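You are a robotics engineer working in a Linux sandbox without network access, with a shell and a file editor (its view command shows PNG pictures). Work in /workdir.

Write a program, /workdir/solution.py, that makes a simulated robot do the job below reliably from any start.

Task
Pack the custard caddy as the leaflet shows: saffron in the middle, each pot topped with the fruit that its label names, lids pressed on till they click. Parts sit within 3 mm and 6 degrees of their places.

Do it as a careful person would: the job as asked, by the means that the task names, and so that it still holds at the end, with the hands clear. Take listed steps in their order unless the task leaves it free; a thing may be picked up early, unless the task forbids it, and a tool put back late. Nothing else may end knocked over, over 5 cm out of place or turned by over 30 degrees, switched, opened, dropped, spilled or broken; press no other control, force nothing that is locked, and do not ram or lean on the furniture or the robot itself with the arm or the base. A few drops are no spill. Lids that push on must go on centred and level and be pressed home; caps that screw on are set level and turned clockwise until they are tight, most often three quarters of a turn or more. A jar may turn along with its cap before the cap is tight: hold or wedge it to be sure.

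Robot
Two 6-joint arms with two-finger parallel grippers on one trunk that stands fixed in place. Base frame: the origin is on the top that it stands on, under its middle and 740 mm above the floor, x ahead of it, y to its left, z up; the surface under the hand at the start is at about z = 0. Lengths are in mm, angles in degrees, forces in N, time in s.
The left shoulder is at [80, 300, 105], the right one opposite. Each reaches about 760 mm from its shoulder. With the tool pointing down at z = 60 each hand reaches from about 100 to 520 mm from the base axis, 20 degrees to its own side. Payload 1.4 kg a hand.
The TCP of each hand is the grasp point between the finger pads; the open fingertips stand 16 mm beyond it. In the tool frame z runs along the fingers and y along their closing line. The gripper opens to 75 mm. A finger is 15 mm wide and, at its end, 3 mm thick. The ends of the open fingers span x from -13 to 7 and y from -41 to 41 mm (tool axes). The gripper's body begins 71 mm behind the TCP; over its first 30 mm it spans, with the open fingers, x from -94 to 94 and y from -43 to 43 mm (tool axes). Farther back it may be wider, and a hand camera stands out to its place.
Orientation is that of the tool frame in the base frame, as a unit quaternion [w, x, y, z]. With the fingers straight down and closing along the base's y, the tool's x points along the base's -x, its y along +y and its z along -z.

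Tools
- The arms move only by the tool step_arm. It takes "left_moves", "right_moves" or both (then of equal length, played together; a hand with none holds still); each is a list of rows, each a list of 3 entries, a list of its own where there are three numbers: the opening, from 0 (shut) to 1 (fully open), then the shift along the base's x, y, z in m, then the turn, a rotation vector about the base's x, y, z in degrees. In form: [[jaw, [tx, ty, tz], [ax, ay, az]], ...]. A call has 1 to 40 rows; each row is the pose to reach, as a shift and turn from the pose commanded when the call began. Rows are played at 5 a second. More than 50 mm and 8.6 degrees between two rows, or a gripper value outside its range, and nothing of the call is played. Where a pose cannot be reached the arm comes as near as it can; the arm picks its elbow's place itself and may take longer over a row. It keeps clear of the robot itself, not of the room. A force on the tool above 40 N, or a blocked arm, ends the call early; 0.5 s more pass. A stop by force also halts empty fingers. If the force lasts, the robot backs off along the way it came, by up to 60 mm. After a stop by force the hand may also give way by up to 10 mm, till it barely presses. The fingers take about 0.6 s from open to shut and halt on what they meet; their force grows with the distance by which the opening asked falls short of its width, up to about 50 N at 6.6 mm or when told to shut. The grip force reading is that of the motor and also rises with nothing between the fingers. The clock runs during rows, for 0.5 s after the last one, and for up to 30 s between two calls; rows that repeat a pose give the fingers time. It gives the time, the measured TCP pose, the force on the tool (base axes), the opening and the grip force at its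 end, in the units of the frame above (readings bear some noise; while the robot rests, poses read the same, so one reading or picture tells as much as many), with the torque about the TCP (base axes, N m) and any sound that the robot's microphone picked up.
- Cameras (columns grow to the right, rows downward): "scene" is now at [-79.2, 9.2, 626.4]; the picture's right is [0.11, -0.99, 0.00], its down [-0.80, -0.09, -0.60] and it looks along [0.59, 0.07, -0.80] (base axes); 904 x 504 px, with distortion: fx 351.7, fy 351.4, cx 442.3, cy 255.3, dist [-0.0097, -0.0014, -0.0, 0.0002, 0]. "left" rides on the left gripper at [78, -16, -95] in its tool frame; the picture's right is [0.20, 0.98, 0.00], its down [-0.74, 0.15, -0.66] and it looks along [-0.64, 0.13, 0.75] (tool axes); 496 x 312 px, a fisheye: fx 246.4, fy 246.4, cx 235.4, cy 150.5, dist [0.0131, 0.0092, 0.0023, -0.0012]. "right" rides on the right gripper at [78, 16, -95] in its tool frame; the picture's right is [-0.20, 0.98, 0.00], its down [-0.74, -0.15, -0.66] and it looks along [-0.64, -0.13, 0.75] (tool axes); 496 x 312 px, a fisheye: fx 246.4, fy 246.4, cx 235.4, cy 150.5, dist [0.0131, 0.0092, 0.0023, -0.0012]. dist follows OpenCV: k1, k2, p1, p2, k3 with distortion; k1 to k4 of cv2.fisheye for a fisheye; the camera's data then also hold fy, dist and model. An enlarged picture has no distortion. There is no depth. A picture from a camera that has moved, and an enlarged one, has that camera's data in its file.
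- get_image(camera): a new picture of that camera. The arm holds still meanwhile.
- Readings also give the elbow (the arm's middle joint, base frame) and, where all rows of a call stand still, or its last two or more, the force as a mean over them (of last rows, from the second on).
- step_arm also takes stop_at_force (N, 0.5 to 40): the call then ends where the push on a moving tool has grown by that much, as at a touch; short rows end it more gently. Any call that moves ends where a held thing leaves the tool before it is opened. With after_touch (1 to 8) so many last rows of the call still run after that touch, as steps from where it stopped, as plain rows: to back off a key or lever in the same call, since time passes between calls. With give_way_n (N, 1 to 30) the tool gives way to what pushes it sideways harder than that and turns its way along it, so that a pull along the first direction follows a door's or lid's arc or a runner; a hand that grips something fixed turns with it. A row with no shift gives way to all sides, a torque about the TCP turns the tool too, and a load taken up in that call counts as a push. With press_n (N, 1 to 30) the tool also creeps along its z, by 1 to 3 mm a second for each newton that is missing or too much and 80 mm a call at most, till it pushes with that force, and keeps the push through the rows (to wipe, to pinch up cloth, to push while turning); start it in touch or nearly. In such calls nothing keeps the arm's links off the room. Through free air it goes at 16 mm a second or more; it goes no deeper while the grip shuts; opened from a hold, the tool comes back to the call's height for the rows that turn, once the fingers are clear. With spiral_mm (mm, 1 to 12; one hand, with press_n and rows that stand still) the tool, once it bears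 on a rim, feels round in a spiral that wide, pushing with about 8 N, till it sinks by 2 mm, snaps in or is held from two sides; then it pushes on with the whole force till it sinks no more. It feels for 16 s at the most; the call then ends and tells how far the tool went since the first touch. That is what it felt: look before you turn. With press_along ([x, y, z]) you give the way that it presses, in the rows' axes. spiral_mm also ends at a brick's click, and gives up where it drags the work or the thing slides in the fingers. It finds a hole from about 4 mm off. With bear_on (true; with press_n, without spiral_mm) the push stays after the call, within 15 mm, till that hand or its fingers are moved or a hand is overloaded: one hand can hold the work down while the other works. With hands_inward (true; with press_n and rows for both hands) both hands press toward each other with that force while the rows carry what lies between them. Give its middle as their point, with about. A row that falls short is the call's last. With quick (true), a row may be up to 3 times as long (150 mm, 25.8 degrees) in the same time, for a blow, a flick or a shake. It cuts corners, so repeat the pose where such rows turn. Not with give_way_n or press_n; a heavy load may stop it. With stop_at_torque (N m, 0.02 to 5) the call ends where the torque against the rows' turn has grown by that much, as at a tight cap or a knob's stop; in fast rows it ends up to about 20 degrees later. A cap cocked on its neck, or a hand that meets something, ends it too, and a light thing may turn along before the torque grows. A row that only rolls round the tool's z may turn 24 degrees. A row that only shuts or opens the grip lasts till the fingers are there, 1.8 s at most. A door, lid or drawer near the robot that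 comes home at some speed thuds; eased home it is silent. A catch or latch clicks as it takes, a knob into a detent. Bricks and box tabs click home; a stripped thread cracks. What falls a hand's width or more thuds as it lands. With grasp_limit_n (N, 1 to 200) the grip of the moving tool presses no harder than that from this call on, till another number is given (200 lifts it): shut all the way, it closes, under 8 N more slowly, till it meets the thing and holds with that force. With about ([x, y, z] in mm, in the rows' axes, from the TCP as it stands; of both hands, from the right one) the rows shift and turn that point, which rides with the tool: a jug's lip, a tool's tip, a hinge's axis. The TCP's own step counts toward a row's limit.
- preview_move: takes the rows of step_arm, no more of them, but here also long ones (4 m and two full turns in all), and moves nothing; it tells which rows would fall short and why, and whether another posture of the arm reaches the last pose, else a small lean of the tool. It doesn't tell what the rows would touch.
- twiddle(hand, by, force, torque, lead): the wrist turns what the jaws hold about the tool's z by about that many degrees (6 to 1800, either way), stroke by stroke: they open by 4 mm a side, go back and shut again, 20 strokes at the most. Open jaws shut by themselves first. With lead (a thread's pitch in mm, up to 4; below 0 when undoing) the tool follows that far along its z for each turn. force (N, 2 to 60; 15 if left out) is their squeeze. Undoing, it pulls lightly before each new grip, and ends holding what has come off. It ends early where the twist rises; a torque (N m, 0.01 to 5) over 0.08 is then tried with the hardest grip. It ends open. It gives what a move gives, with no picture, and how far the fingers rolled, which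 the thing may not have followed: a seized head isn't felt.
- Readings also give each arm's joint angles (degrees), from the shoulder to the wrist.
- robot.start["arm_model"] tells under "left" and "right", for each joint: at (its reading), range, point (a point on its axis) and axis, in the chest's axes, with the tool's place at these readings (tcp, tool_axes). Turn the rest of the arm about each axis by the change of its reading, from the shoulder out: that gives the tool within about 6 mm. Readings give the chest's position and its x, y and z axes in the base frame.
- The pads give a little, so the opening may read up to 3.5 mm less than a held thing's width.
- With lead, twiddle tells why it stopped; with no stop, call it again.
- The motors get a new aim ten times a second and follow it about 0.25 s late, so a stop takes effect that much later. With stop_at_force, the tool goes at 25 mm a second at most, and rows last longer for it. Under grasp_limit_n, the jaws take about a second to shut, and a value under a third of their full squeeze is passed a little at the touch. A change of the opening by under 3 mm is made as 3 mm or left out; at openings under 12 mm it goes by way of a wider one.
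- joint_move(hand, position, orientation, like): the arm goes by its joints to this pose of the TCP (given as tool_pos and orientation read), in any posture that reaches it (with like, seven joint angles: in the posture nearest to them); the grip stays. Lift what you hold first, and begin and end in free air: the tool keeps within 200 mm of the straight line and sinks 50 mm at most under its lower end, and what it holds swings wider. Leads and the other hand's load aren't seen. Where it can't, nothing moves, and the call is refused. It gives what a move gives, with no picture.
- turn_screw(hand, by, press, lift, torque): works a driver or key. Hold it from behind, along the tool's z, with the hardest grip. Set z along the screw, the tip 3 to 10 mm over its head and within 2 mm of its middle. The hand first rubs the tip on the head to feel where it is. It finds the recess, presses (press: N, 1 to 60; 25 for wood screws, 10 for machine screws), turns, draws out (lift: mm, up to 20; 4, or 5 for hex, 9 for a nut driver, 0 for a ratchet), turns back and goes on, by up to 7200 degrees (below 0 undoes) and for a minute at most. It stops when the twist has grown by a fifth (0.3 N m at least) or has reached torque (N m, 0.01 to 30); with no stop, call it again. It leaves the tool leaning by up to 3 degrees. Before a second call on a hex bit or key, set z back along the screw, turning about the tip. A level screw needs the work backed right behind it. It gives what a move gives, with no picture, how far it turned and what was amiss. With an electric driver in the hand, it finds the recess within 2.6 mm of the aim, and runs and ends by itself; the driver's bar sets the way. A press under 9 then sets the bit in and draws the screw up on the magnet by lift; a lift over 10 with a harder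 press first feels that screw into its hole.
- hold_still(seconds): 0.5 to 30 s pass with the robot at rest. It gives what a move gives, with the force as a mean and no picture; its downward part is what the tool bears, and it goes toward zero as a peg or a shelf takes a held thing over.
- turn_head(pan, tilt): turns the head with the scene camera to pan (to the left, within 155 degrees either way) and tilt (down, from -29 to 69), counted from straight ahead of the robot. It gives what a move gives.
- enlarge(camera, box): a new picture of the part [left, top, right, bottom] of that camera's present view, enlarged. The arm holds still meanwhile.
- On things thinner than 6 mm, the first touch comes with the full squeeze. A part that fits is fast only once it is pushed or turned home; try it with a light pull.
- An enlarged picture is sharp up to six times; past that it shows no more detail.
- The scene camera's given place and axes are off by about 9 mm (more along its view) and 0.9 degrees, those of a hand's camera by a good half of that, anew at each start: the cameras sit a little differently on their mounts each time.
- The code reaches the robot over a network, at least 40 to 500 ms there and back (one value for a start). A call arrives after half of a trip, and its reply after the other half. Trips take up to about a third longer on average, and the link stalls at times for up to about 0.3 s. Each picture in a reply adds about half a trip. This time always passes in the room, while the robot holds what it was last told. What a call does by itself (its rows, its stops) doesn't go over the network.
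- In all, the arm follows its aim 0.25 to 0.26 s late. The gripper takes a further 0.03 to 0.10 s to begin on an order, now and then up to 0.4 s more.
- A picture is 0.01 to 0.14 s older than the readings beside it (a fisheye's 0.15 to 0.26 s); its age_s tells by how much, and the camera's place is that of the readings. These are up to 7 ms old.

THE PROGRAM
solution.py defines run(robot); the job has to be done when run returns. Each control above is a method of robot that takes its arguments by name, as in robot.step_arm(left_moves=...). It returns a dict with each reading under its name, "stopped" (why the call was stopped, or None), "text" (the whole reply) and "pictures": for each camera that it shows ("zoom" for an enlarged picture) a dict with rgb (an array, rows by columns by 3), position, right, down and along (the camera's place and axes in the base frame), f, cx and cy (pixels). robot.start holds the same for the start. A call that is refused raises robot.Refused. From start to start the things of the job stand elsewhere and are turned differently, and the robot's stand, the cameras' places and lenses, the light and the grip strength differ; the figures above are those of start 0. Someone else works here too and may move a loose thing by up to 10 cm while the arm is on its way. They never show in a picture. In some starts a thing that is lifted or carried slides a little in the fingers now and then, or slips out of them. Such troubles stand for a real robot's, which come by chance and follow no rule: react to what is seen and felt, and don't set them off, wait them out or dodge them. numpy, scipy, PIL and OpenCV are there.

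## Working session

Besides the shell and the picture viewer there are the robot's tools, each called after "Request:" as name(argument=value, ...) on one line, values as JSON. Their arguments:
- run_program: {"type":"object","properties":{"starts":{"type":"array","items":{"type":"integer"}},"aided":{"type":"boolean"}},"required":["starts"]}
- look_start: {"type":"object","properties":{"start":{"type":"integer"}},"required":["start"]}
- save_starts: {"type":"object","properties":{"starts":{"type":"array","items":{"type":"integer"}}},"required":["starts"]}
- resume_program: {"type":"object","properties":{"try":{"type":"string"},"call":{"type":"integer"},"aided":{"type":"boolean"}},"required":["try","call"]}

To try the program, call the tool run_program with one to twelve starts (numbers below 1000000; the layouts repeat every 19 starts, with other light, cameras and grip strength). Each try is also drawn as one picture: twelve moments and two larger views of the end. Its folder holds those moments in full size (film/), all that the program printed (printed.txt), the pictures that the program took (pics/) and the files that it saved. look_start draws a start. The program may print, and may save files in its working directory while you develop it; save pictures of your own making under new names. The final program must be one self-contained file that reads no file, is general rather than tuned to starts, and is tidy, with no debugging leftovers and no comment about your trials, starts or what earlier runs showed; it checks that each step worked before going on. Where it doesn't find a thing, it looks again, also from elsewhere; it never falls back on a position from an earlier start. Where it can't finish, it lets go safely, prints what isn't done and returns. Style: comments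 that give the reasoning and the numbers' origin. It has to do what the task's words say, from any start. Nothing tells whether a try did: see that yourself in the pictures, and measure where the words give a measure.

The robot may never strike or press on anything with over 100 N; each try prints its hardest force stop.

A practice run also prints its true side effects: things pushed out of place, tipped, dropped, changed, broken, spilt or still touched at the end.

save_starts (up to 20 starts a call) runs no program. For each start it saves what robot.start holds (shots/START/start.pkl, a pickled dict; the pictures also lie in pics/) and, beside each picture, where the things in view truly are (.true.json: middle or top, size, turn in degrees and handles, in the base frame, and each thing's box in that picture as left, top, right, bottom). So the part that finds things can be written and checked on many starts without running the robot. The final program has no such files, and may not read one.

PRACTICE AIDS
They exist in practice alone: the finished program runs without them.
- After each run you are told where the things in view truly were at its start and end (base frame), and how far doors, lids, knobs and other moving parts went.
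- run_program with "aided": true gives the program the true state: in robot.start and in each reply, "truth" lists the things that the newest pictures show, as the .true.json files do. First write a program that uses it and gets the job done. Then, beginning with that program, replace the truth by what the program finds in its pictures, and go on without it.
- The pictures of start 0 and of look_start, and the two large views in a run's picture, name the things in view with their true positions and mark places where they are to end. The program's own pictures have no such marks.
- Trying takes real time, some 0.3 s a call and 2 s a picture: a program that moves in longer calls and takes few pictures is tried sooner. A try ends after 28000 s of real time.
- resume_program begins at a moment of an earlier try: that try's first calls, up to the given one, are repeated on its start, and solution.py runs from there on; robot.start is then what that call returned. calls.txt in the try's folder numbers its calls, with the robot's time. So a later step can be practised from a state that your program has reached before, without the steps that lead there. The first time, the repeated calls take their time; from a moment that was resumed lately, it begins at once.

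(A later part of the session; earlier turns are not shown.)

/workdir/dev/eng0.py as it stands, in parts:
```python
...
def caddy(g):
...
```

View /workdir/tmp/b.png

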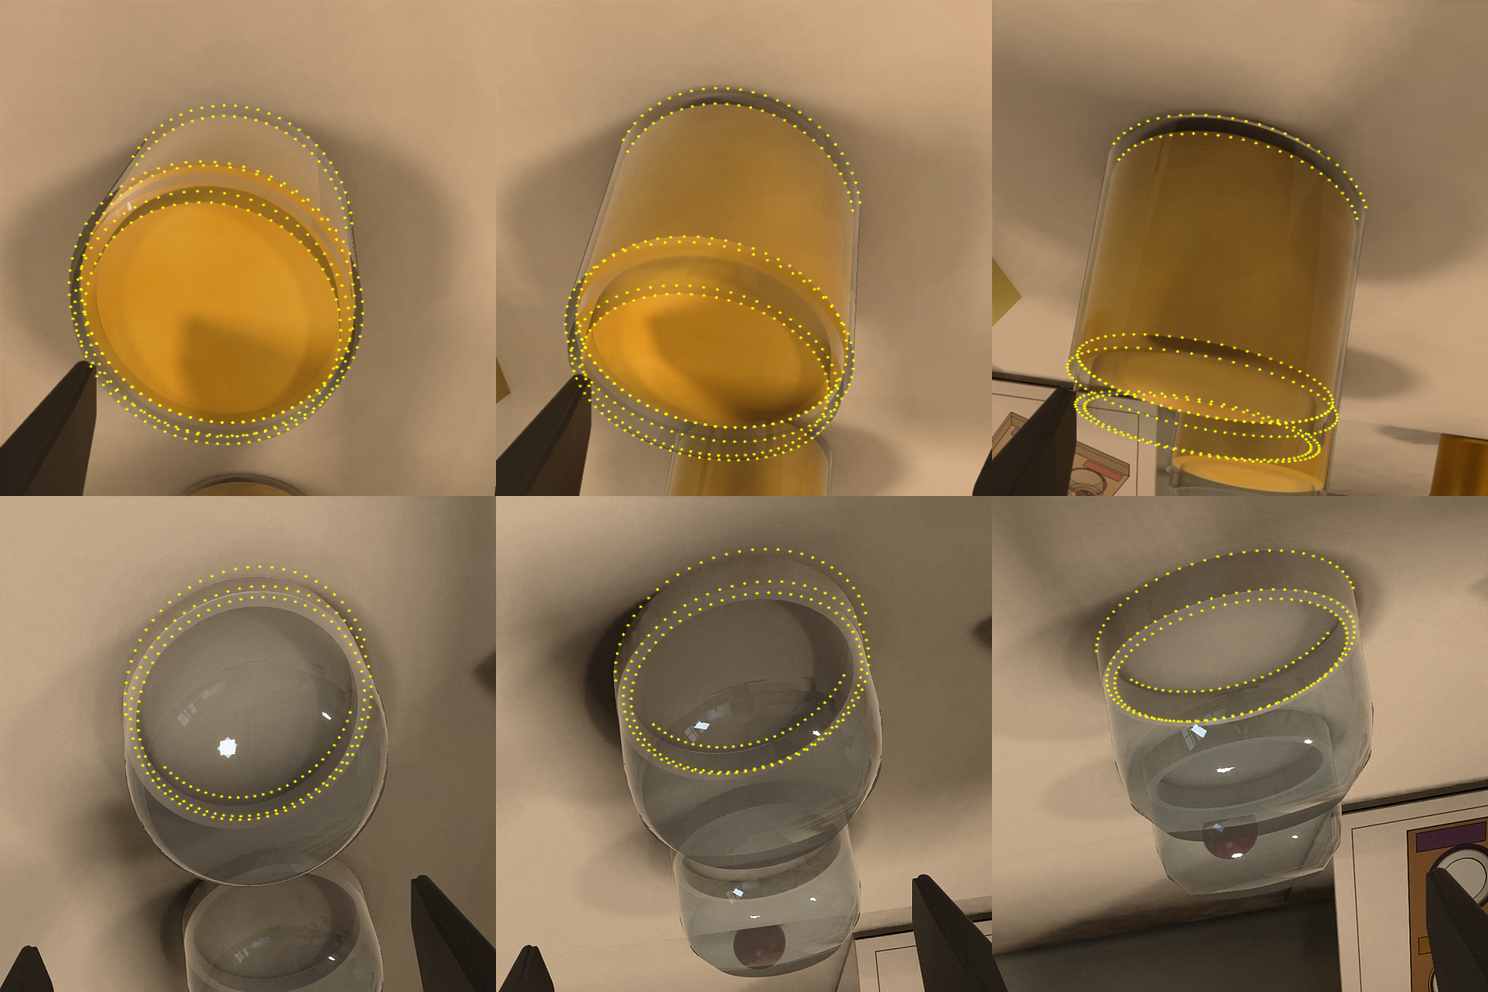

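```bash
cd /workdir
cat > src/00_head.py <<'E'
"""Pack the custard caddy."""
import cv2
import numpy as np
from scipy.ndimage import gaussian_filter1d
from scipy.optimize import least_squares
from scipy.spatial.transform import Rotation

E
cat > src/10_geometry.py <<'E'

# ---------------------------------------------------------------------------
# Geometry. Lengths are in mm and angles in radians; a pose is a 4 x 4 matrix.
# Most helpers also take stacks of poses.
# ---------------------------------------------------------------------------

DEG = np.pi / 180
X, Y, UP = np.eye(3)


class Trouble(Exception):
    """A step didn't work; the message says which."""


def norm(v):
    return np.linalg.norm(v, axis=-1)


def unit(v):
    return v / (norm(v)[..., None] + 1e-12)


def rot(turn):
    turn = np.asarray(turn, float)
    return Rotation.from_rotvec(turn.reshape(-1, 3)).as_matrix().reshape(turn.shape + (3,))


def rot_about(axis, angle):
    return rot(np.asarray(angle, float)[..., None] * axis)


def turn_of(R):
    return Rotation.from_matrix(R.reshape(-1, 3, 3)).as_rotvec().reshape(R.shape[:-1])


def pose(R=np.eye(3), p=(0, 0, 0)):
    R, p = np.asarray(R, float), np.asarray(p, float)
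    T = np.zeros(np.broadcast_shapes(R.shape[:-2], p.shape[:-1]) + (4, 4))
    T[..., :3, :3], T[..., :3, 3], T[..., 3, 3] = R, p, 1
    return T


def inv(T):
    R = np.swapaxes(T[..., :3, :3], -1, -2)
    return pose(R, -(R @ T[..., :3, 3:])[..., 0])


def place_of(T, points):
    """Points (n x 3, or one) of frame T in the frame that T is given in."""
    points = np.asarray(points, float)
    if points.ndim == 1:
        return T[..., :3, :3] @ points + T[..., :3, 3]
    return points @ np.swapaxes(T[..., :3, :3], -1, -2) + T[..., None, :3, 3]


def shifted(T, shift):
    return pose(T[..., :3, :3], T[..., :3, 3] + shift)


def moved(T, step):
    """T shifted by step[:3] and turned about its own origin by step[3:], in outer axes."""
    return pose(rot(step[..., 3:]) @ T[..., :3, :3], T[..., :3, 3] + step[..., :3])


def step_between(A, B):
    """The step that moves A onto B."""
    turn = turn_of(B[..., :3, :3] @ np.swapaxes(A[..., :3, :3], -1, -2))
    return np.concatenate([B[..., :3, 3] - A[..., :3, 3], turn], -1)


def standing(x, y, z, yaw=0.0):
    return pose(rot_about(UP, yaw), np.stack(np.broadcast_arrays(x, y, z), -1))


def tilt_of(T):
    return np.arccos(np.clip(T[..., 2, 2], -1, 1))


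def least_turn(a, b):
    """The smallest rotation that takes direction a to direction b."""
    axis = np.cross(a, b)
    if norm(axis) < 1e-9 and a @ b < 0:
        return rot(np.pi * unit(np.cross(a, X if abs(a[0]) < 0.9 else Y)))
    return rot(unit(axis) * np.arctan2(norm(axis), a @ b))


def tool_axes(heading, lean):
    """Fingers down and closing level, their tips swung by `lean` toward `heading`."""
    return rot_about(UP, heading) @ rot_about(Y, -np.asarray(lean)) @ np.diag([-1.0, 1.0, -1.0])


def grid(*axes):
    """All combinations of the given values, one flat array for each axis."""
    return [a.ravel() for a in np.meshgrid(*axes, indexing="ij")]

E
cat > src/20_kinematics.py <<'E'

# ---------------------------------------------------------------------------
# Kinematics. The numbers are robot.start["arm_model"] turned to the posture
# with the upper arm upright and the forearm and tool level, counted from the
# foot of the first axis. The dummy third joint is left out.
# ---------------------------------------------------------------------------

FOOT = {"left": np.array([60.0, 300, 0]), "right": np.array([60.0, -300, 0])}
JOINT_AT = np.array([[0, 0, 64], [20, 0, 105], [20, 0, 369], [265, 0, 429],
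                     [339.1, 0, 429], [339.1, 0, 429]])
JOINT_AXIS = np.array([UP, Y, Y, Y, UP, X])
TOOL_AT_ZERO = pose([[0, 0, 1], [0, 1, 0], [-1, 0, 0]], [505.4, 0, 385])
WRIST_IN_TOOL = place_of(inv(TOOL_AT_ZERO), JOINT_AT[5])
UPPER_ARM, FOREARM, WRIST_LINK = 264.0, np.hypot(245, 60), 74.1
ELBOW_STRAIGHT = -np.arctan2(245, 60)
# The joints' ranges, less a few degrees for corrections; the elbow stays 14 degrees from straight.
JOINT_LOW = np.array([-140, -80, -62, -84, -80, -112]) * DEG
JOINT_HIGH = np.array([140, 110, 78, 84, 80, 112]) * DEG
# Rough link weights (N) and centres; they only shape the sag, whose size is calibrated.
LINK_WEIGHT = [0, 14.4, 9.6, 4.6, 3.9, 5.9]
LINK_CENTRE = np.array([[0, 0, 80], [20, 0, 237], [142, 0, 399], [302, 0, 429],
                        [339, 0, 429], [405, 0, 429]])


def link_poses(q):
    """How each of the six links has moved from the zero posture."""
    T, links = np.eye(4), []
    for k in range(6):
        R = rot_about(JOINT_AXIS[k], q[..., k])
        T = T @ pose(R, JOINT_AT[k] - R @ JOINT_AT[k])
        links.append(T)
    return links


def forward(q):
    return link_poses(q)[5] @ TOOL_AT_ZERO


def inverse(T):
    """Joint angles (elbow up) for tool poses. Too far away gives a straight elbow."""
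    wrist = place_of(T, WRIST_IN_TOOL)
    yaw = np.arctan2(wrist[..., 1], wrist[..., 0])
    R = rot_about(UP, -yaw) @ T[..., :3, :3] @ TOOL_AT_ZERO[:3, :3].T
    pitch = np.arctan2(-R[..., 2, 0], R[..., 0, 0])
    pitch = np.where(pitch < -np.pi / 2, pitch + 2 * np.pi, pitch)
    out = norm(wrist[..., :2]) - WRIST_LINK * np.cos(pitch) - JOINT_AT[1, 0]
    up = wrist[..., 2] + WRIST_LINK * np.sin(pitch) - JOINT_AT[1, 2]
    bend = np.arccos(np.clip((out ** 2 + up ** 2 - UPPER_ARM ** 2 - FOREARM ** 2)
                             / (2 * UPPER_ARM * FOREARM), -1, 1))
    shoulder = np.arctan2(out, up) - np.arctan2(FOREARM * np.sin(bend),
                                                UPPER_ARM + FOREARM * np.cos(bend))
    elbow = bend + ELBOW_STRAIGHT
    return np.stack([yaw, shoulder, elbow, pitch - shoulder - elbow,
                     np.arcsin(np.clip(R[..., 1, 0], -1, 1)),
                     np.arctan2(-R[..., 1, 2], R[..., 1, 1])], -1)


def gravity_torques(q):
    """The torque (N m) of the arm's own weight about each joint."""
    links = link_poses(q)
    moment, weight, torques = 0.0, 0.0, []
    for k in range(5, -1, -1):
        moment = moment + LINK_WEIGHT[k] * place_of(links[k], LINK_CENTRE[k])
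        weight += LINK_WEIGHT[k]
        lever = moment - weight * place_of(links[k], JOINT_AT[k])
        torques.append(np.sum(np.cross(lever, -UP) * (links[k][..., :3, :3] @ JOINT_AXIS[k]), -1))
    return np.stack(torques[::-1], -1) / 1000


class ArmModel:
    """Turns the motors' readings into the true tool pose, and back.

    The errors are a misplaced camera (6 numbers), the joints' zeros (6), their sag under
    load (6) and a misplaced foot (6). Before any picture each is taken to lie within SPREAD
    of USUAL: the sizes that the robot's description gives, and a sag of some tenths of a
    degree per N m in the small wrist motors.
    """

    USUAL = np.r_[np.zeros(12), np.array([0, 0.03, 0.05, 0.3, 0.3, 0]) * DEG, np.zeros(6)]
    SPREAD = np.r_[[6.0] * 3, [0.5 * DEG] * 3, np.array([1.5, 0.7, 0.8, 2.5, 1.5, 1.8]) * DEG,
                   np.array([0.01, 0.03, 0.06, 0.15, 0.15, 0.01]) * DEG,
                   [8.0, 8.0, 4.0], np.array([0.6, 0.8, 1.2]) * DEG]

    def __init__(self, side, given_mount, errors=USUAL):
        self.side, self.given_mount, self.errors = side, given_mount, errors
        self.mount = moved(given_mount, errors[:6])
        self.given_foot = pose(p=FOOT[side])
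        self.foot = moved(self.given_foot, errors[18:])

    def bend(self, q):
        return self.errors[6:12] + self.errors[12:18] * gravity_torques(q)

    def joints_read(self, reading):
        return inverse(inv(self.given_foot) @ reading)

    def reading_at(self, q):
        return self.given_foot @ forward(q)

    def tool_at(self, q):
        return self.foot @ forward(q + self.bend(q))

    def joints_for(self, tool):
        """The readings of the joints that put the tool truly at this pose."""
        q = inverse(inv(self.foot) @ tool)
        return q - self.bend(q - self.errors[6:12])

    def slack(self, tool):
        """How far the joints stay from their limits there; negative if out of reach."""
        q = self.joints_for(tool)
        room = np.minimum(q - JOINT_LOW, JOINT_HIGH - q).min(-1)
        bent = inverse(inv(self.foot) @ tool)[..., 2] > ELBOW_STRAIGHT + 10 * DEG
        return np.where(bent, room, -1.0)

    def calibrated(self, sightings, fingers):
        """The model that best explains (joint readings, true camera pose) pairs.

        `fingers` is the Fit of the tool in the camera's picture, if there is one. A pose is
        trusted to 0.5 mm and 0.15 degrees: the rounding of the readings and the joints' play.
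        """
        q = np.array([s[0] for s in sightings])
        seen = np.array([s[1] for s in sightings])
        noise = np.r_[[0.5] * 3, [0.15 * DEG] * 3]

        def trial(z):
            return ArmModel(self.side, self.given_mount, self.USUAL + z * self.SPREAD)

        def misfit(z):
            model = trial(z)
            parts = [z, (step_between(seen, model.tool_at(q) @ model.mount) / noise).ravel()]
            if fingers is not None:
                parts.append(fingers.weight @ step_between(fingers.pose, inv(model.mount)))
            return np.concatenate(parts)

        start = (self.errors - self.USUAL) / self.SPREAD
        return trial(least_squares(misfit, start, loss="soft_l1", f_scale=2.0).x)

E
cat > src/30_edges.py <<'E'

# ---------------------------------------------------------------------------
# Fitting shapes to pictures. A shape lists samples of the edges that it shows
# to an eye, one a row: the point, the direction along the edge, a direction
# across it, and the change of log(R, G, B) expected on crossing that way.
# Ratios of colour don't depend on the light. The change may be ANY (sign and
# hue unknown), and a change of no hue counts as brightness alone.
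# ---------------------------------------------------------------------------

POINT, ALONG, ACROSS, CHANGE = slice(0, 3), slice(3, 6), slice(6, 9), slice(9, 12)


def any_change(size):
    """An edge of about this contrast whose background is unknown."""
    return [size, np.nan, np.nan]


def edge_rows(points, along, across, change):
    return np.hstack([np.broadcast_to(np.asarray(a, float), points.shape)
                      for a in (points, along, across, change)])


def line(a, b, across, count, change):
    a, b = np.asarray(a, float), np.asarray(b, float)
    share = (np.arange(count)[:, None] + 1) / (count + 1)
    return edge_rows(a + share * (b - a), unit(b - a), across, change)


def rectangle(x0, x1, y0, y1, z, spacing, change):
    nx, ny = max(2, round((x1 - x0) / spacing)), max(2, round((y1 - y0) / spacing))
    return np.vstack([line((x0, y0, z), (x1, y0, z), -Y, nx, change),
                      line((x0, y1, z), (x1, y1, z), Y, nx, change),
                      line((x0, y0, z), (x0, y1, z), -X, ny, change),
                      line((x1, y0, z), (x1, y1, z), X, ny, change)])


def arc(radius, z, change, eye=X, span=(0, 180), count=48, centre=(0, 0)):
    """The part of a level circle that lies `span` degrees either way from the eye's side."""
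    angle = (np.arange(count) + 0.5) * 360 / count - 180
    angle = angle[(abs(angle) >= span[0]) & (abs(angle) <= span[1])] * DEG
    angle = angle + np.arctan2(eye[1], eye[0])
    out = np.stack([np.cos(angle), np.sin(angle), 0 * angle], 1)
    return edge_rows(radius * out + [centre[0], centre[1], z], np.cross(UP, out), out, change)


def outline(cloud, eye, count, change):
    """Evenly spaced samples of the silhouette of a convex cloud of points."""
    rays = (cloud - eye) @ least_turn(UP, unit(cloud.mean(0) - eye))
    flat = rays[:, :2] / rays[:, 2:]
    hull = cv2.convexHull((1000 * flat).astype(np.float32), returnPoints=False)[:, 0]
    a, b = hull, np.roll(hull, -1)
    ends = np.r_[0, np.cumsum(norm(flat[b] - flat[a]))]
    at = (np.arange(count) + 0.5) * ends[-1] / count
    k = np.searchsorted(ends, at) - 1
    along = cloud[b[k]] - cloud[a[k]]
    points = cloud[a[k]] + ((at - ends[k]) / (ends[k + 1] - ends[k]))[:, None] * along
    across = unit(np.cross(along, points - eye))
    across *= np.sign(np.sum(across * (points - cloud.mean(0)), 1))[:, None]
    return edge_rows(points, unit(np.cross(across, points - eye)), across, change)


class View:
    """An enlarged picture (these have no distortion) and the pose of its camera."""

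    def __init__(self, picture, camera):
        self.rgb = np.asarray(picture["rgb"])
        self.f, self.centre = picture["f"], np.array([picture["cx"], picture["cy"]])
        self.size = np.array(self.rgb.shape[1::-1])
        self.camera = camera
        self.hidden = np.zeros(self.rgb.shape[:2], np.uint8)
        self._logs = {}

    @property
    def eye(self):
        return self.camera[:3, 3]

    def log(self, blur):
        """The smoothed picture's logarithm; 10 is added to quieten the grain in the dark."""
        if blur not in self._logs:
            self._logs[blur] = np.log(cv2.GaussianBlur(self.rgb.astype(np.float32), (0, 0), blur) + 10)
        return self._logs[blur]

    def depth(self, points):
        return (points - self.eye) @ self.camera[:3, 2]

    def project(self, points):
        local = (points - self.eye) @ self.camera[:3, :3]
        return self.centre + self.f * local[..., :2] / np.maximum(local[..., 2:], 1.0)

    def ray(self, pixel):
        flat = (np.asarray(pixel, float) - self.centre) / self.f
        return unit(flat @ self.camera[:3, :2].T + self.camera[:3, 2])

    def point_at_height(self, pixel, z):
        ray = self.ray(pixel)
        return self.eye + ray * (z - self.eye[2]) / np.minimum(ray[..., 2:], -1e-3)

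    def shows(self, pixels):
        inside = np.all((pixels > 2) & (pixels < self.size - 3), -1)
        at = np.clip(np.rint(pixels), 0, self.size - 1).astype(int)
        return inside & (self.hidden[at[..., 1], at[..., 0]] == 0)

    def paint(self, mask, points, margin=0.0):
        """Fills the silhouette of convex points, widened by `margin` mm, in a mask."""
        points = points[self.depth(points) > 15]
        if len(points) >= 3:
            hull = cv2.convexHull(np.clip(self.project(points), -9000, 9000).astype(np.int32))
            cv2.fillConvexPoly(mask, hull, 1)
            width = round(2 * margin * self.f / self.depth(points).mean())
            if width > 1:
                cv2.polylines(mask, [hull], True, 1, min(width, 200))
        return mask

    def hide(self, points, margin=0.0):
        self.paint(self.hidden, points, margin)


class Crossings:
    """For one shape in one view: how much of an edge there is along each sample's normal."""

    def __init__(self, shape, T, view, basis, reach):
        rows = shape.edges(place_of(inv(T), view.eye))
        self.expected = len(rows)
        rows = rows[view.shows(view.project(place_of(T, rows[:, POINT])))]
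        self.view, self.points = view, rows[:, POINT]
        points = place_of(T, self.points)
        self.pixels = view.project(points)
        along = unit(view.project(points + 0.05 * rows[:, ALONG] @ T[:3, :3].T) - self.pixels)
        across = view.project(points + 0.05 * rows[:, ACROSS] @ T[:3, :3].T) - self.pixels
        self.normal = along @ np.array([[0.0, 1], [-1, 0]])
        self.normal *= np.sign(np.sum(self.normal * across, 1))[:, None]
        self.slopes = self.slopes_at(T, basis)
        # Sample no finer than the shape's own detail, so that big soft edges look sharp.
        self.pixels_per_mm = view.f / max(view.depth(T[:3, 3]), 40.0)
        self.pitch = float(np.clip(np.round(2 * shape.detail * self.pixels_per_mm) / 2, 1, 4))
        wanted = reach * self.pixels_per_mm if reach else 2.5 * norm(self.slopes).max(initial=0)
        self.half = int(np.clip(wanted / self.pitch, 3, 90))
        self.strength = self.measure(along, rows[:, CHANGE]) if len(rows) else np.zeros((0, 2 * self.half + 1))

    def offsets_at(self, T):
        moved_to = self.view.project(place_of(T, self.points))
        return np.sum((moved_to - self.pixels) * self.normal, -1)

    def slopes_at(self, T, basis):
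        return ((self.offsets_at(moved(T, 1e-3 * basis.T)) - self.offsets_at(T)) / 1e-3).T

    def measure(self, along, change):
        steps = np.arange(-self.half - 1, self.half + 2)[:, None] * self.pitch
        colours = 0.0
        for side in (-1.5, 0.0, 1.5):
            at = self.pixels[:, None] + steps * self.normal[:, None] + side * self.pitch * along[:, None]
            colours = colours + cv2.remap(self.view.log(0.7 * self.pitch), at.astype(np.float32), None,
                                          cv2.INTER_LINEAR, borderMode=cv2.BORDER_REPLICATE) / 3
        jump = colours[:, 2:] - colours[:, :-2]
        free = np.isnan(change[:, 1])
        change = np.nan_to_num(change)
        like = np.einsum("nsc,nc->ns", jump, unit(change))
        unlike = np.sqrt(np.maximum(norm(jump) ** 2 - like ** 2, 0))
        strength = np.where(free[:, None], norm(jump), np.maximum(like - 0.6 * unlike, 0))
        # Blur spreads an edge over some four samples, so one jump holds about half of it.
        return strength / (0.5 * norm(change)[:, None])

    def nearest(self, width):
        """The best edge within about `width` samples of each sample: offset (px) and strength."""
        s, k = self.strength, np.arange(len(self.strength))
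        peak = (s[:, 1:-1] >= s[:, :-2]) & (s[:, 1:-1] > s[:, 2:])
        near = np.exp(-0.5 * (np.arange(1 - self.half, self.half) / width) ** 2)
        j = np.argmax(np.tanh(s[:, 1:-1]) * peak * near, 1) + 1
        left, top, right = s[k, j - 1], s[k, j], s[k, j + 1]
        fine = np.clip(0.5 * (left - right) / np.minimum(left - 2 * top + right, -1e-9), -0.5, 0.5)
        return (j - self.half + fine) * self.pitch, top * peak[k, j - 1]


class Fit:
    """A fitted pose, the share of the edges in view that were found, and the share in view.

    `weight` times a step from the pose gives that step in standard deviations.
    """

    def __init__(self, T, score=0.0, shown=0.0, weight=np.zeros((6, 6))):
        self.pose, self.score, self.shown, self.weight = T, score, shown, weight


def freedom(shift, turn=0.0, axes=np.eye(3), lever=(0, 0, 0)):
    """Columns: the steps of one standard deviation that a fit may make.

    Shifts (mm) and turns (degrees) count along `axes`; the turns are about the point that
    lies at `lever` from the shape's origin.
    """
    shifts = (axes * np.broadcast_to(shift, 3)).T
    turns = (axes * np.broadcast_to(turn, 3) * DEG).T
    steps = np.vstack([np.hstack([shifts, 0 * shifts]),
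                       np.hstack([np.cross(lever, turns), turns])])
    return steps[norm(steps) > 0].T


def search(shape, T, views, basis, rng):
    """Random search, coarse to fine, for the step that lays most samples on edges."""
    crossings = [Crossings(shape, T, view, basis, None) for view in views]
    count = basis.shape[1]
    mean, spread = np.zeros(count), np.eye(count)
    for share in (0.12, 0.08, 0.05, 0.03, 0.02):
        trials = mean + rng.standard_normal((700, count)) @ spread.T
        trials[0] = mean
        total, samples = np.zeros(len(trials)), 1
        for c in crossings:
            blur = max(0.8, share * c.half / 2.5)
            strength = gaussian_filter1d(np.tanh(c.strength ** 2), blur, axis=1) * max(1.0, blur)
            strength[:, [0, -1]] = 0
            at = np.clip(np.rint(trials @ c.slopes.T / c.pitch).astype(int) + c.half, 0, 2 * c.half)
            total += strength[np.arange(len(strength)), at].sum(1)
            samples += len(strength)
        best = trials[np.argsort(0.004 * np.sum(trials ** 2, 1) - total / samples)[:24]]
        mean = best[:5].mean(0)
        spread = np.linalg.cholesky((best - mean).T @ (best - mean) / 20 + 1e-4 * np.eye(count))
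    return moved(T, basis @ mean)


def refine(shape, T, views, basis, prior):
    """Gauss-Newton on the nearest edges, in ever narrower windows, held gently to `prior`."""
    unbasis = np.linalg.pinv(basis)
    for width in (4.0, 2.5, 1.5, 1.0, 1.0):
        crossings = [Crossings(shape, T, view, basis, 3 * width * shape.detail + 1e-3) for view in views]
        found = [c.nearest(width) for c in crossings]
        slopes = np.vstack([c.slopes / c.pitch for c in crossings])
        offset = np.concatenate([f[0] / c.pitch for f, c in zip(found, crossings)])
        trust = np.tanh(np.concatenate([f[1] for f in found]) ** 2)
        drift, z = unbasis @ step_between(prior, T), np.zeros(basis.shape[1])
        for _ in range(4):
            # Neighbouring samples err alike, so each is given an error of a whole sample.
            weights = trust / (1 + ((offset - slopes @ z) / (0.5 * width)) ** 2)
            z = np.linalg.solve(slopes.T @ (weights[:, None] * slopes) + np.eye(len(z)),
                                slopes.T @ (weights * offset) - drift)
        T = moved(T, basis @ z)
    hits = trust * np.exp(-0.5 * (offset - slopes @ z) ** 2)
    values, vectors = np.linalg.eigh(slopes.T @ (weights[:, None] * slopes))
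    return Fit(T, hits.sum() / max(len(hits), 12), len(hits) / sum(c.expected for c in crossings),
               (vectors * np.sqrt(np.maximum(values, 0))).T @ unbasis)


def fit(shape, guesses, views, basis, tries=1):
    """The best Fit of a shape in these views, from one or more guesses at its pose."""
    rng, best = np.random.default_rng(0), None
    for guess in np.reshape(guesses, (-1, 4, 4)):
        for _ in range(tries):
            T = guess
            for share in (1.0, 0.4):
                T = search(shape, T, views, share * basis, rng)
            result = refine(shape, T, views, basis, guess)
            if best is None or result.score * result.shown > best.score * best.shown:
                best = result
    return best

E
cat > src/40_shapes.py <<'E'

# ---------------------------------------------------------------------------
# The shapes. Sizes and colour changes were measured in enlarged pictures from
# several sides. `detail` (mm) is the step at which a shape's edges are sampled.
# ---------------------------------------------------------------------------

BRIGHTER = np.ones(3)
CADDY_TOP, WELL_FLOOR = 28.7, 9.0
# Each label's well (mm from the middle well) and its ink's colour against the wood.
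WELLS = {"apple": (-50, 50), "banana": (50, 50), "strawberry": (-50, -50), "grape": (50, -50)}
INKS = {"apple": (-0.6, -0.25, -0.5), "banana": (0.15, 0.15, -0.4),
        "strawberry": (-0.25, -0.75, -0.65), "grape": (-0.55, -0.75, -0.35)}


class Caddy:
    """Origin: on the table under the middle well; the labels read along x."""

    detail = 0.5

    def __init__(self, filled=()):
        rows = [rectangle(-100, 100, -105, 100, CADDY_TOP, 12, any_change(0.2))]
        if "tin" not in filled:
            rows.append(arc(18.55, 26.8, 0.25 * BRIGHTER, count=20))
        for name, (x, y) in WELLS.items():
            ink, middle = np.array(INKS[name]), 61 * np.sign(x)
            rows.append(rectangle(middle - 30.85, middle + 30.85, y - 50.85, y - 34.15, 29.2, 6, -ink))
            # The yellow ring differs from the wood in hue alone, which the cameras smear.
            if name != "banana":
                rows.append(arc(33.4, 29, -0.7 * ink, count=28, centre=(x, y)))
                rows.append(arc(31.2, 29, 0.7 * ink, count=28, centre=(x, y)))
            if name not in filled:
                rows.append(arc(28.55, 26.8, 0.25 * BRIGHTER, count=28, centre=(x, y)))
        self.rows = np.vstack(rows)

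    def edges(self, eye):
        return self.rows


class Fingers:
    """The dark outline of the fingers as their own camera sees it; origin: the TCP."""

    detail = 0.2
    # x, y beyond half the opening, z
    INNER = np.array([[-45.3, 1.8, -30], [-6.7, -0.1, 14.6], [5, 0.3, 16.4]])
    OUTER = np.array([[6.2, 2.9, 14], [6.15, 4.9, 3], [6.35, 7.5, -12], [7.1, 16.6, -35]])
    CORNERS = np.array([[-7, 0, 16], [6, 0, 16.5], [6, 3, 16], [-7, 3, 15], [6.4, 7.5, -12],
                        [8, 0, -12], [-30, 0, -12], [-30, 7.5, -12], [-70, 2, -60], [11, 2, -60],
                        [11, 30, -60], [-70, 30, -60]])

    def __init__(self, opening):
        rows, self.solids = [], []
        for side in (-1, 1):
            def placed(points):
                return (points + Y * opening / 2) * [1, side, 1]
            for nodes, counts, across in ((self.INNER, (16, 10), -side), (self.OUTER, (8, 6, 8), side)):
                nodes = placed(nodes)
                rows += [line(a, b, across * Y, n, 0.5 * BRIGHTER)
                         for a, b, n in zip(nodes, nodes[1:], counts)]
            self.solids += [placed(self.CORNERS[:8]), placed(self.CORNERS[4:])]
        self.rows = np.vstack(rows)

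    def edges(self, eye):
        return self.rows

E
cat > build.sh <<'E'
#!/bin/bash
# ./build.sh [extra files]: solution.py = src/*.py + extras ; also dev/sol.py (no extras) for offline use
cd /workdir; cat src/*.py > dev/sol.py; cat dev/sol.py "$@" > solution.py; python3 -m py_compile solution.py
E
chmod +x build.sh; ./build.sh
cat > dev/t1.py <<'E'
from sol import *
import pickle,time
V=pickle.load(open('/workdir/tmp/cad2.pkl','rb'))
def campose(p):
    u,_,vt=np.linalg.svd(np.c_[p['right'],p['down'],p['along']]);return pose(u@vt,p['position'])
def reading(r,h):
    w,x,y,z=r[h+'_orientation'];return pose(Rotation.from_quat([x,y,z,w]).as_matrix(),r[h+'_tool_pos'])
for s in (0,8):
  st=pickle.load(open(f'/workdir/shots/{s}/start.pkl','rb'))
  for h in ('left','right'):
    M=inv(reading(st,h))@campose(st['pictures'][h]);m=ArmModel(h,M);D=[v for v in V if v[0]==s and v[1]==h];S=[];o=[];t0=time.time()
    for k,v in enumerate(D[:12]):
        q=m.joints_read(campose(v[2])@inv(M));view=View(v[2],m.tool_at(q)@m.mount)
        wide=k<2
        f=fit(Caddy(),v[5],[view],freedom(8 if wide else 3,3 if wide else .8,lever=view.eye-v[5][:3,3]),tries=3 if wide else 1)
        cam=v[5]@inv(f.pose)@view.camera;S.append((q,cam))
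        e=step_between(v[5]@inv(v[4]),cam);p=step_between(view.camera,cam)
        o.append('%.2f/%.2f|%.1f/%.1f'%(f.score,norm(e[:3]),norm(p[:3]),norm(p[3:])/DEG))
        m=m.calibrated(S,None)
    print(s,h,round(time.time()-t0,1),' '.join(o))
    T=m.tool_at(q);print(np.abs(m.joints_for(T)-q).max()/DEG, m.mount[:3,3].round(1))
st,log=pickle.load(open('/workdir/runs/008_start0/log.pkl','rb'));P=[l for l in log if l[0]=='pic']
for i in (0,9):
    h=P[i][1];M=inv(reading(st,h))@campose(st['pictures'][h]);view=View(P[i][4],np.eye(4));T=inv(M)
    f=fit(Fingers(75),T,[view],freedom(6,.5,lever=-T[:3,3]),tries=4);print(f.score,f.shown,inv(f.pose)[:3,3].round(1))
E
cd dev; OMP_NUM_THREADS=1 python3 t1.py
```

```text
0 left 2.2 0.87/0.12|9.0/2.8 0.92/0.12|0.9/0.4 0.68/0.26|1.9/0.1 0.87/0.13|1.6/0.4 0.89/0.14|0.9/0.1 0.80/0.23|1.8/0.5 0.78/0.08|0.8/0.1 0.88/0.28|0.7/0.2 0.79/0.07|0.6/0.2 0.81/0.04|0.6/0.1 0.75/0.16|0.7/0.2 0.87/0.12|0.7/0.1
0.004339438145268402 [ 75.1 -13.6 -91.2]
0 right 2.5 0.91/0.22|10.2/3.3 0.86/0.16|7.4/0.5 0.88/0.11|1.9/0.2 0.93/0.24|2.3/0.4 0.87/0.25|0.3/0.1 0.86/0.35|1.4/0.2 0.93/0.38|0.9/0.1 0.91/0.13|0.5/0.2 0.92/0.30|0.6/0.2 0.84/0.17|0.3/0.2 0.91/0.08|1.1/0.3 0.89/0.22|1.3/0.2
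0.0021444503528645345 [  82.9    8.8 -104.6]
8 left 4.5 0.86/0.08|12.1/4.8 0.90/0.26|4.3/0.4 0.62/0.10|1.7/0.1 0.85/0.27|0.7/0.3 0.88/0.17|1.1/0.2 0.71/0.27|1.5/0.5 0.73/0.16|0.9/0.2 0.84/0.17|0.6/0.2 0.80/0.26|0.1/0.1 0.74/0.21|0.6/0.2 0.72/0.17|0.6/0.2 0.79/0.24|0.2/0.2
0.00548653249041155 [ 78.6 -16.9 -93.9]
8 right 3.1 0.94/0.21|10.4/3.1 0.86/0.07|2.7/0.6 0.88/0.09|0.4/0.3 0.96/0.19|2.0/0.8 0.91/0.14|2.6/0.3 0.92/0.03|0.9/0.1 0.89/0.13|0.7/0.2 0.95/0.11|0.7/0.2 0.84/0.14|0.4/0.2 0.94/0.12|0.8/0.1 0.88/0.12|0.7/0.1 0.91/0.13|0.9/0.2
0.004075321619572152 [  78.5   15.8 -100. ]
0.9378082912213718 0.9375 [ 76.1 -11.8 -90.6]
0.9318587200516563 0.9479166666666666 [  83.     8.8 -104.7]
```

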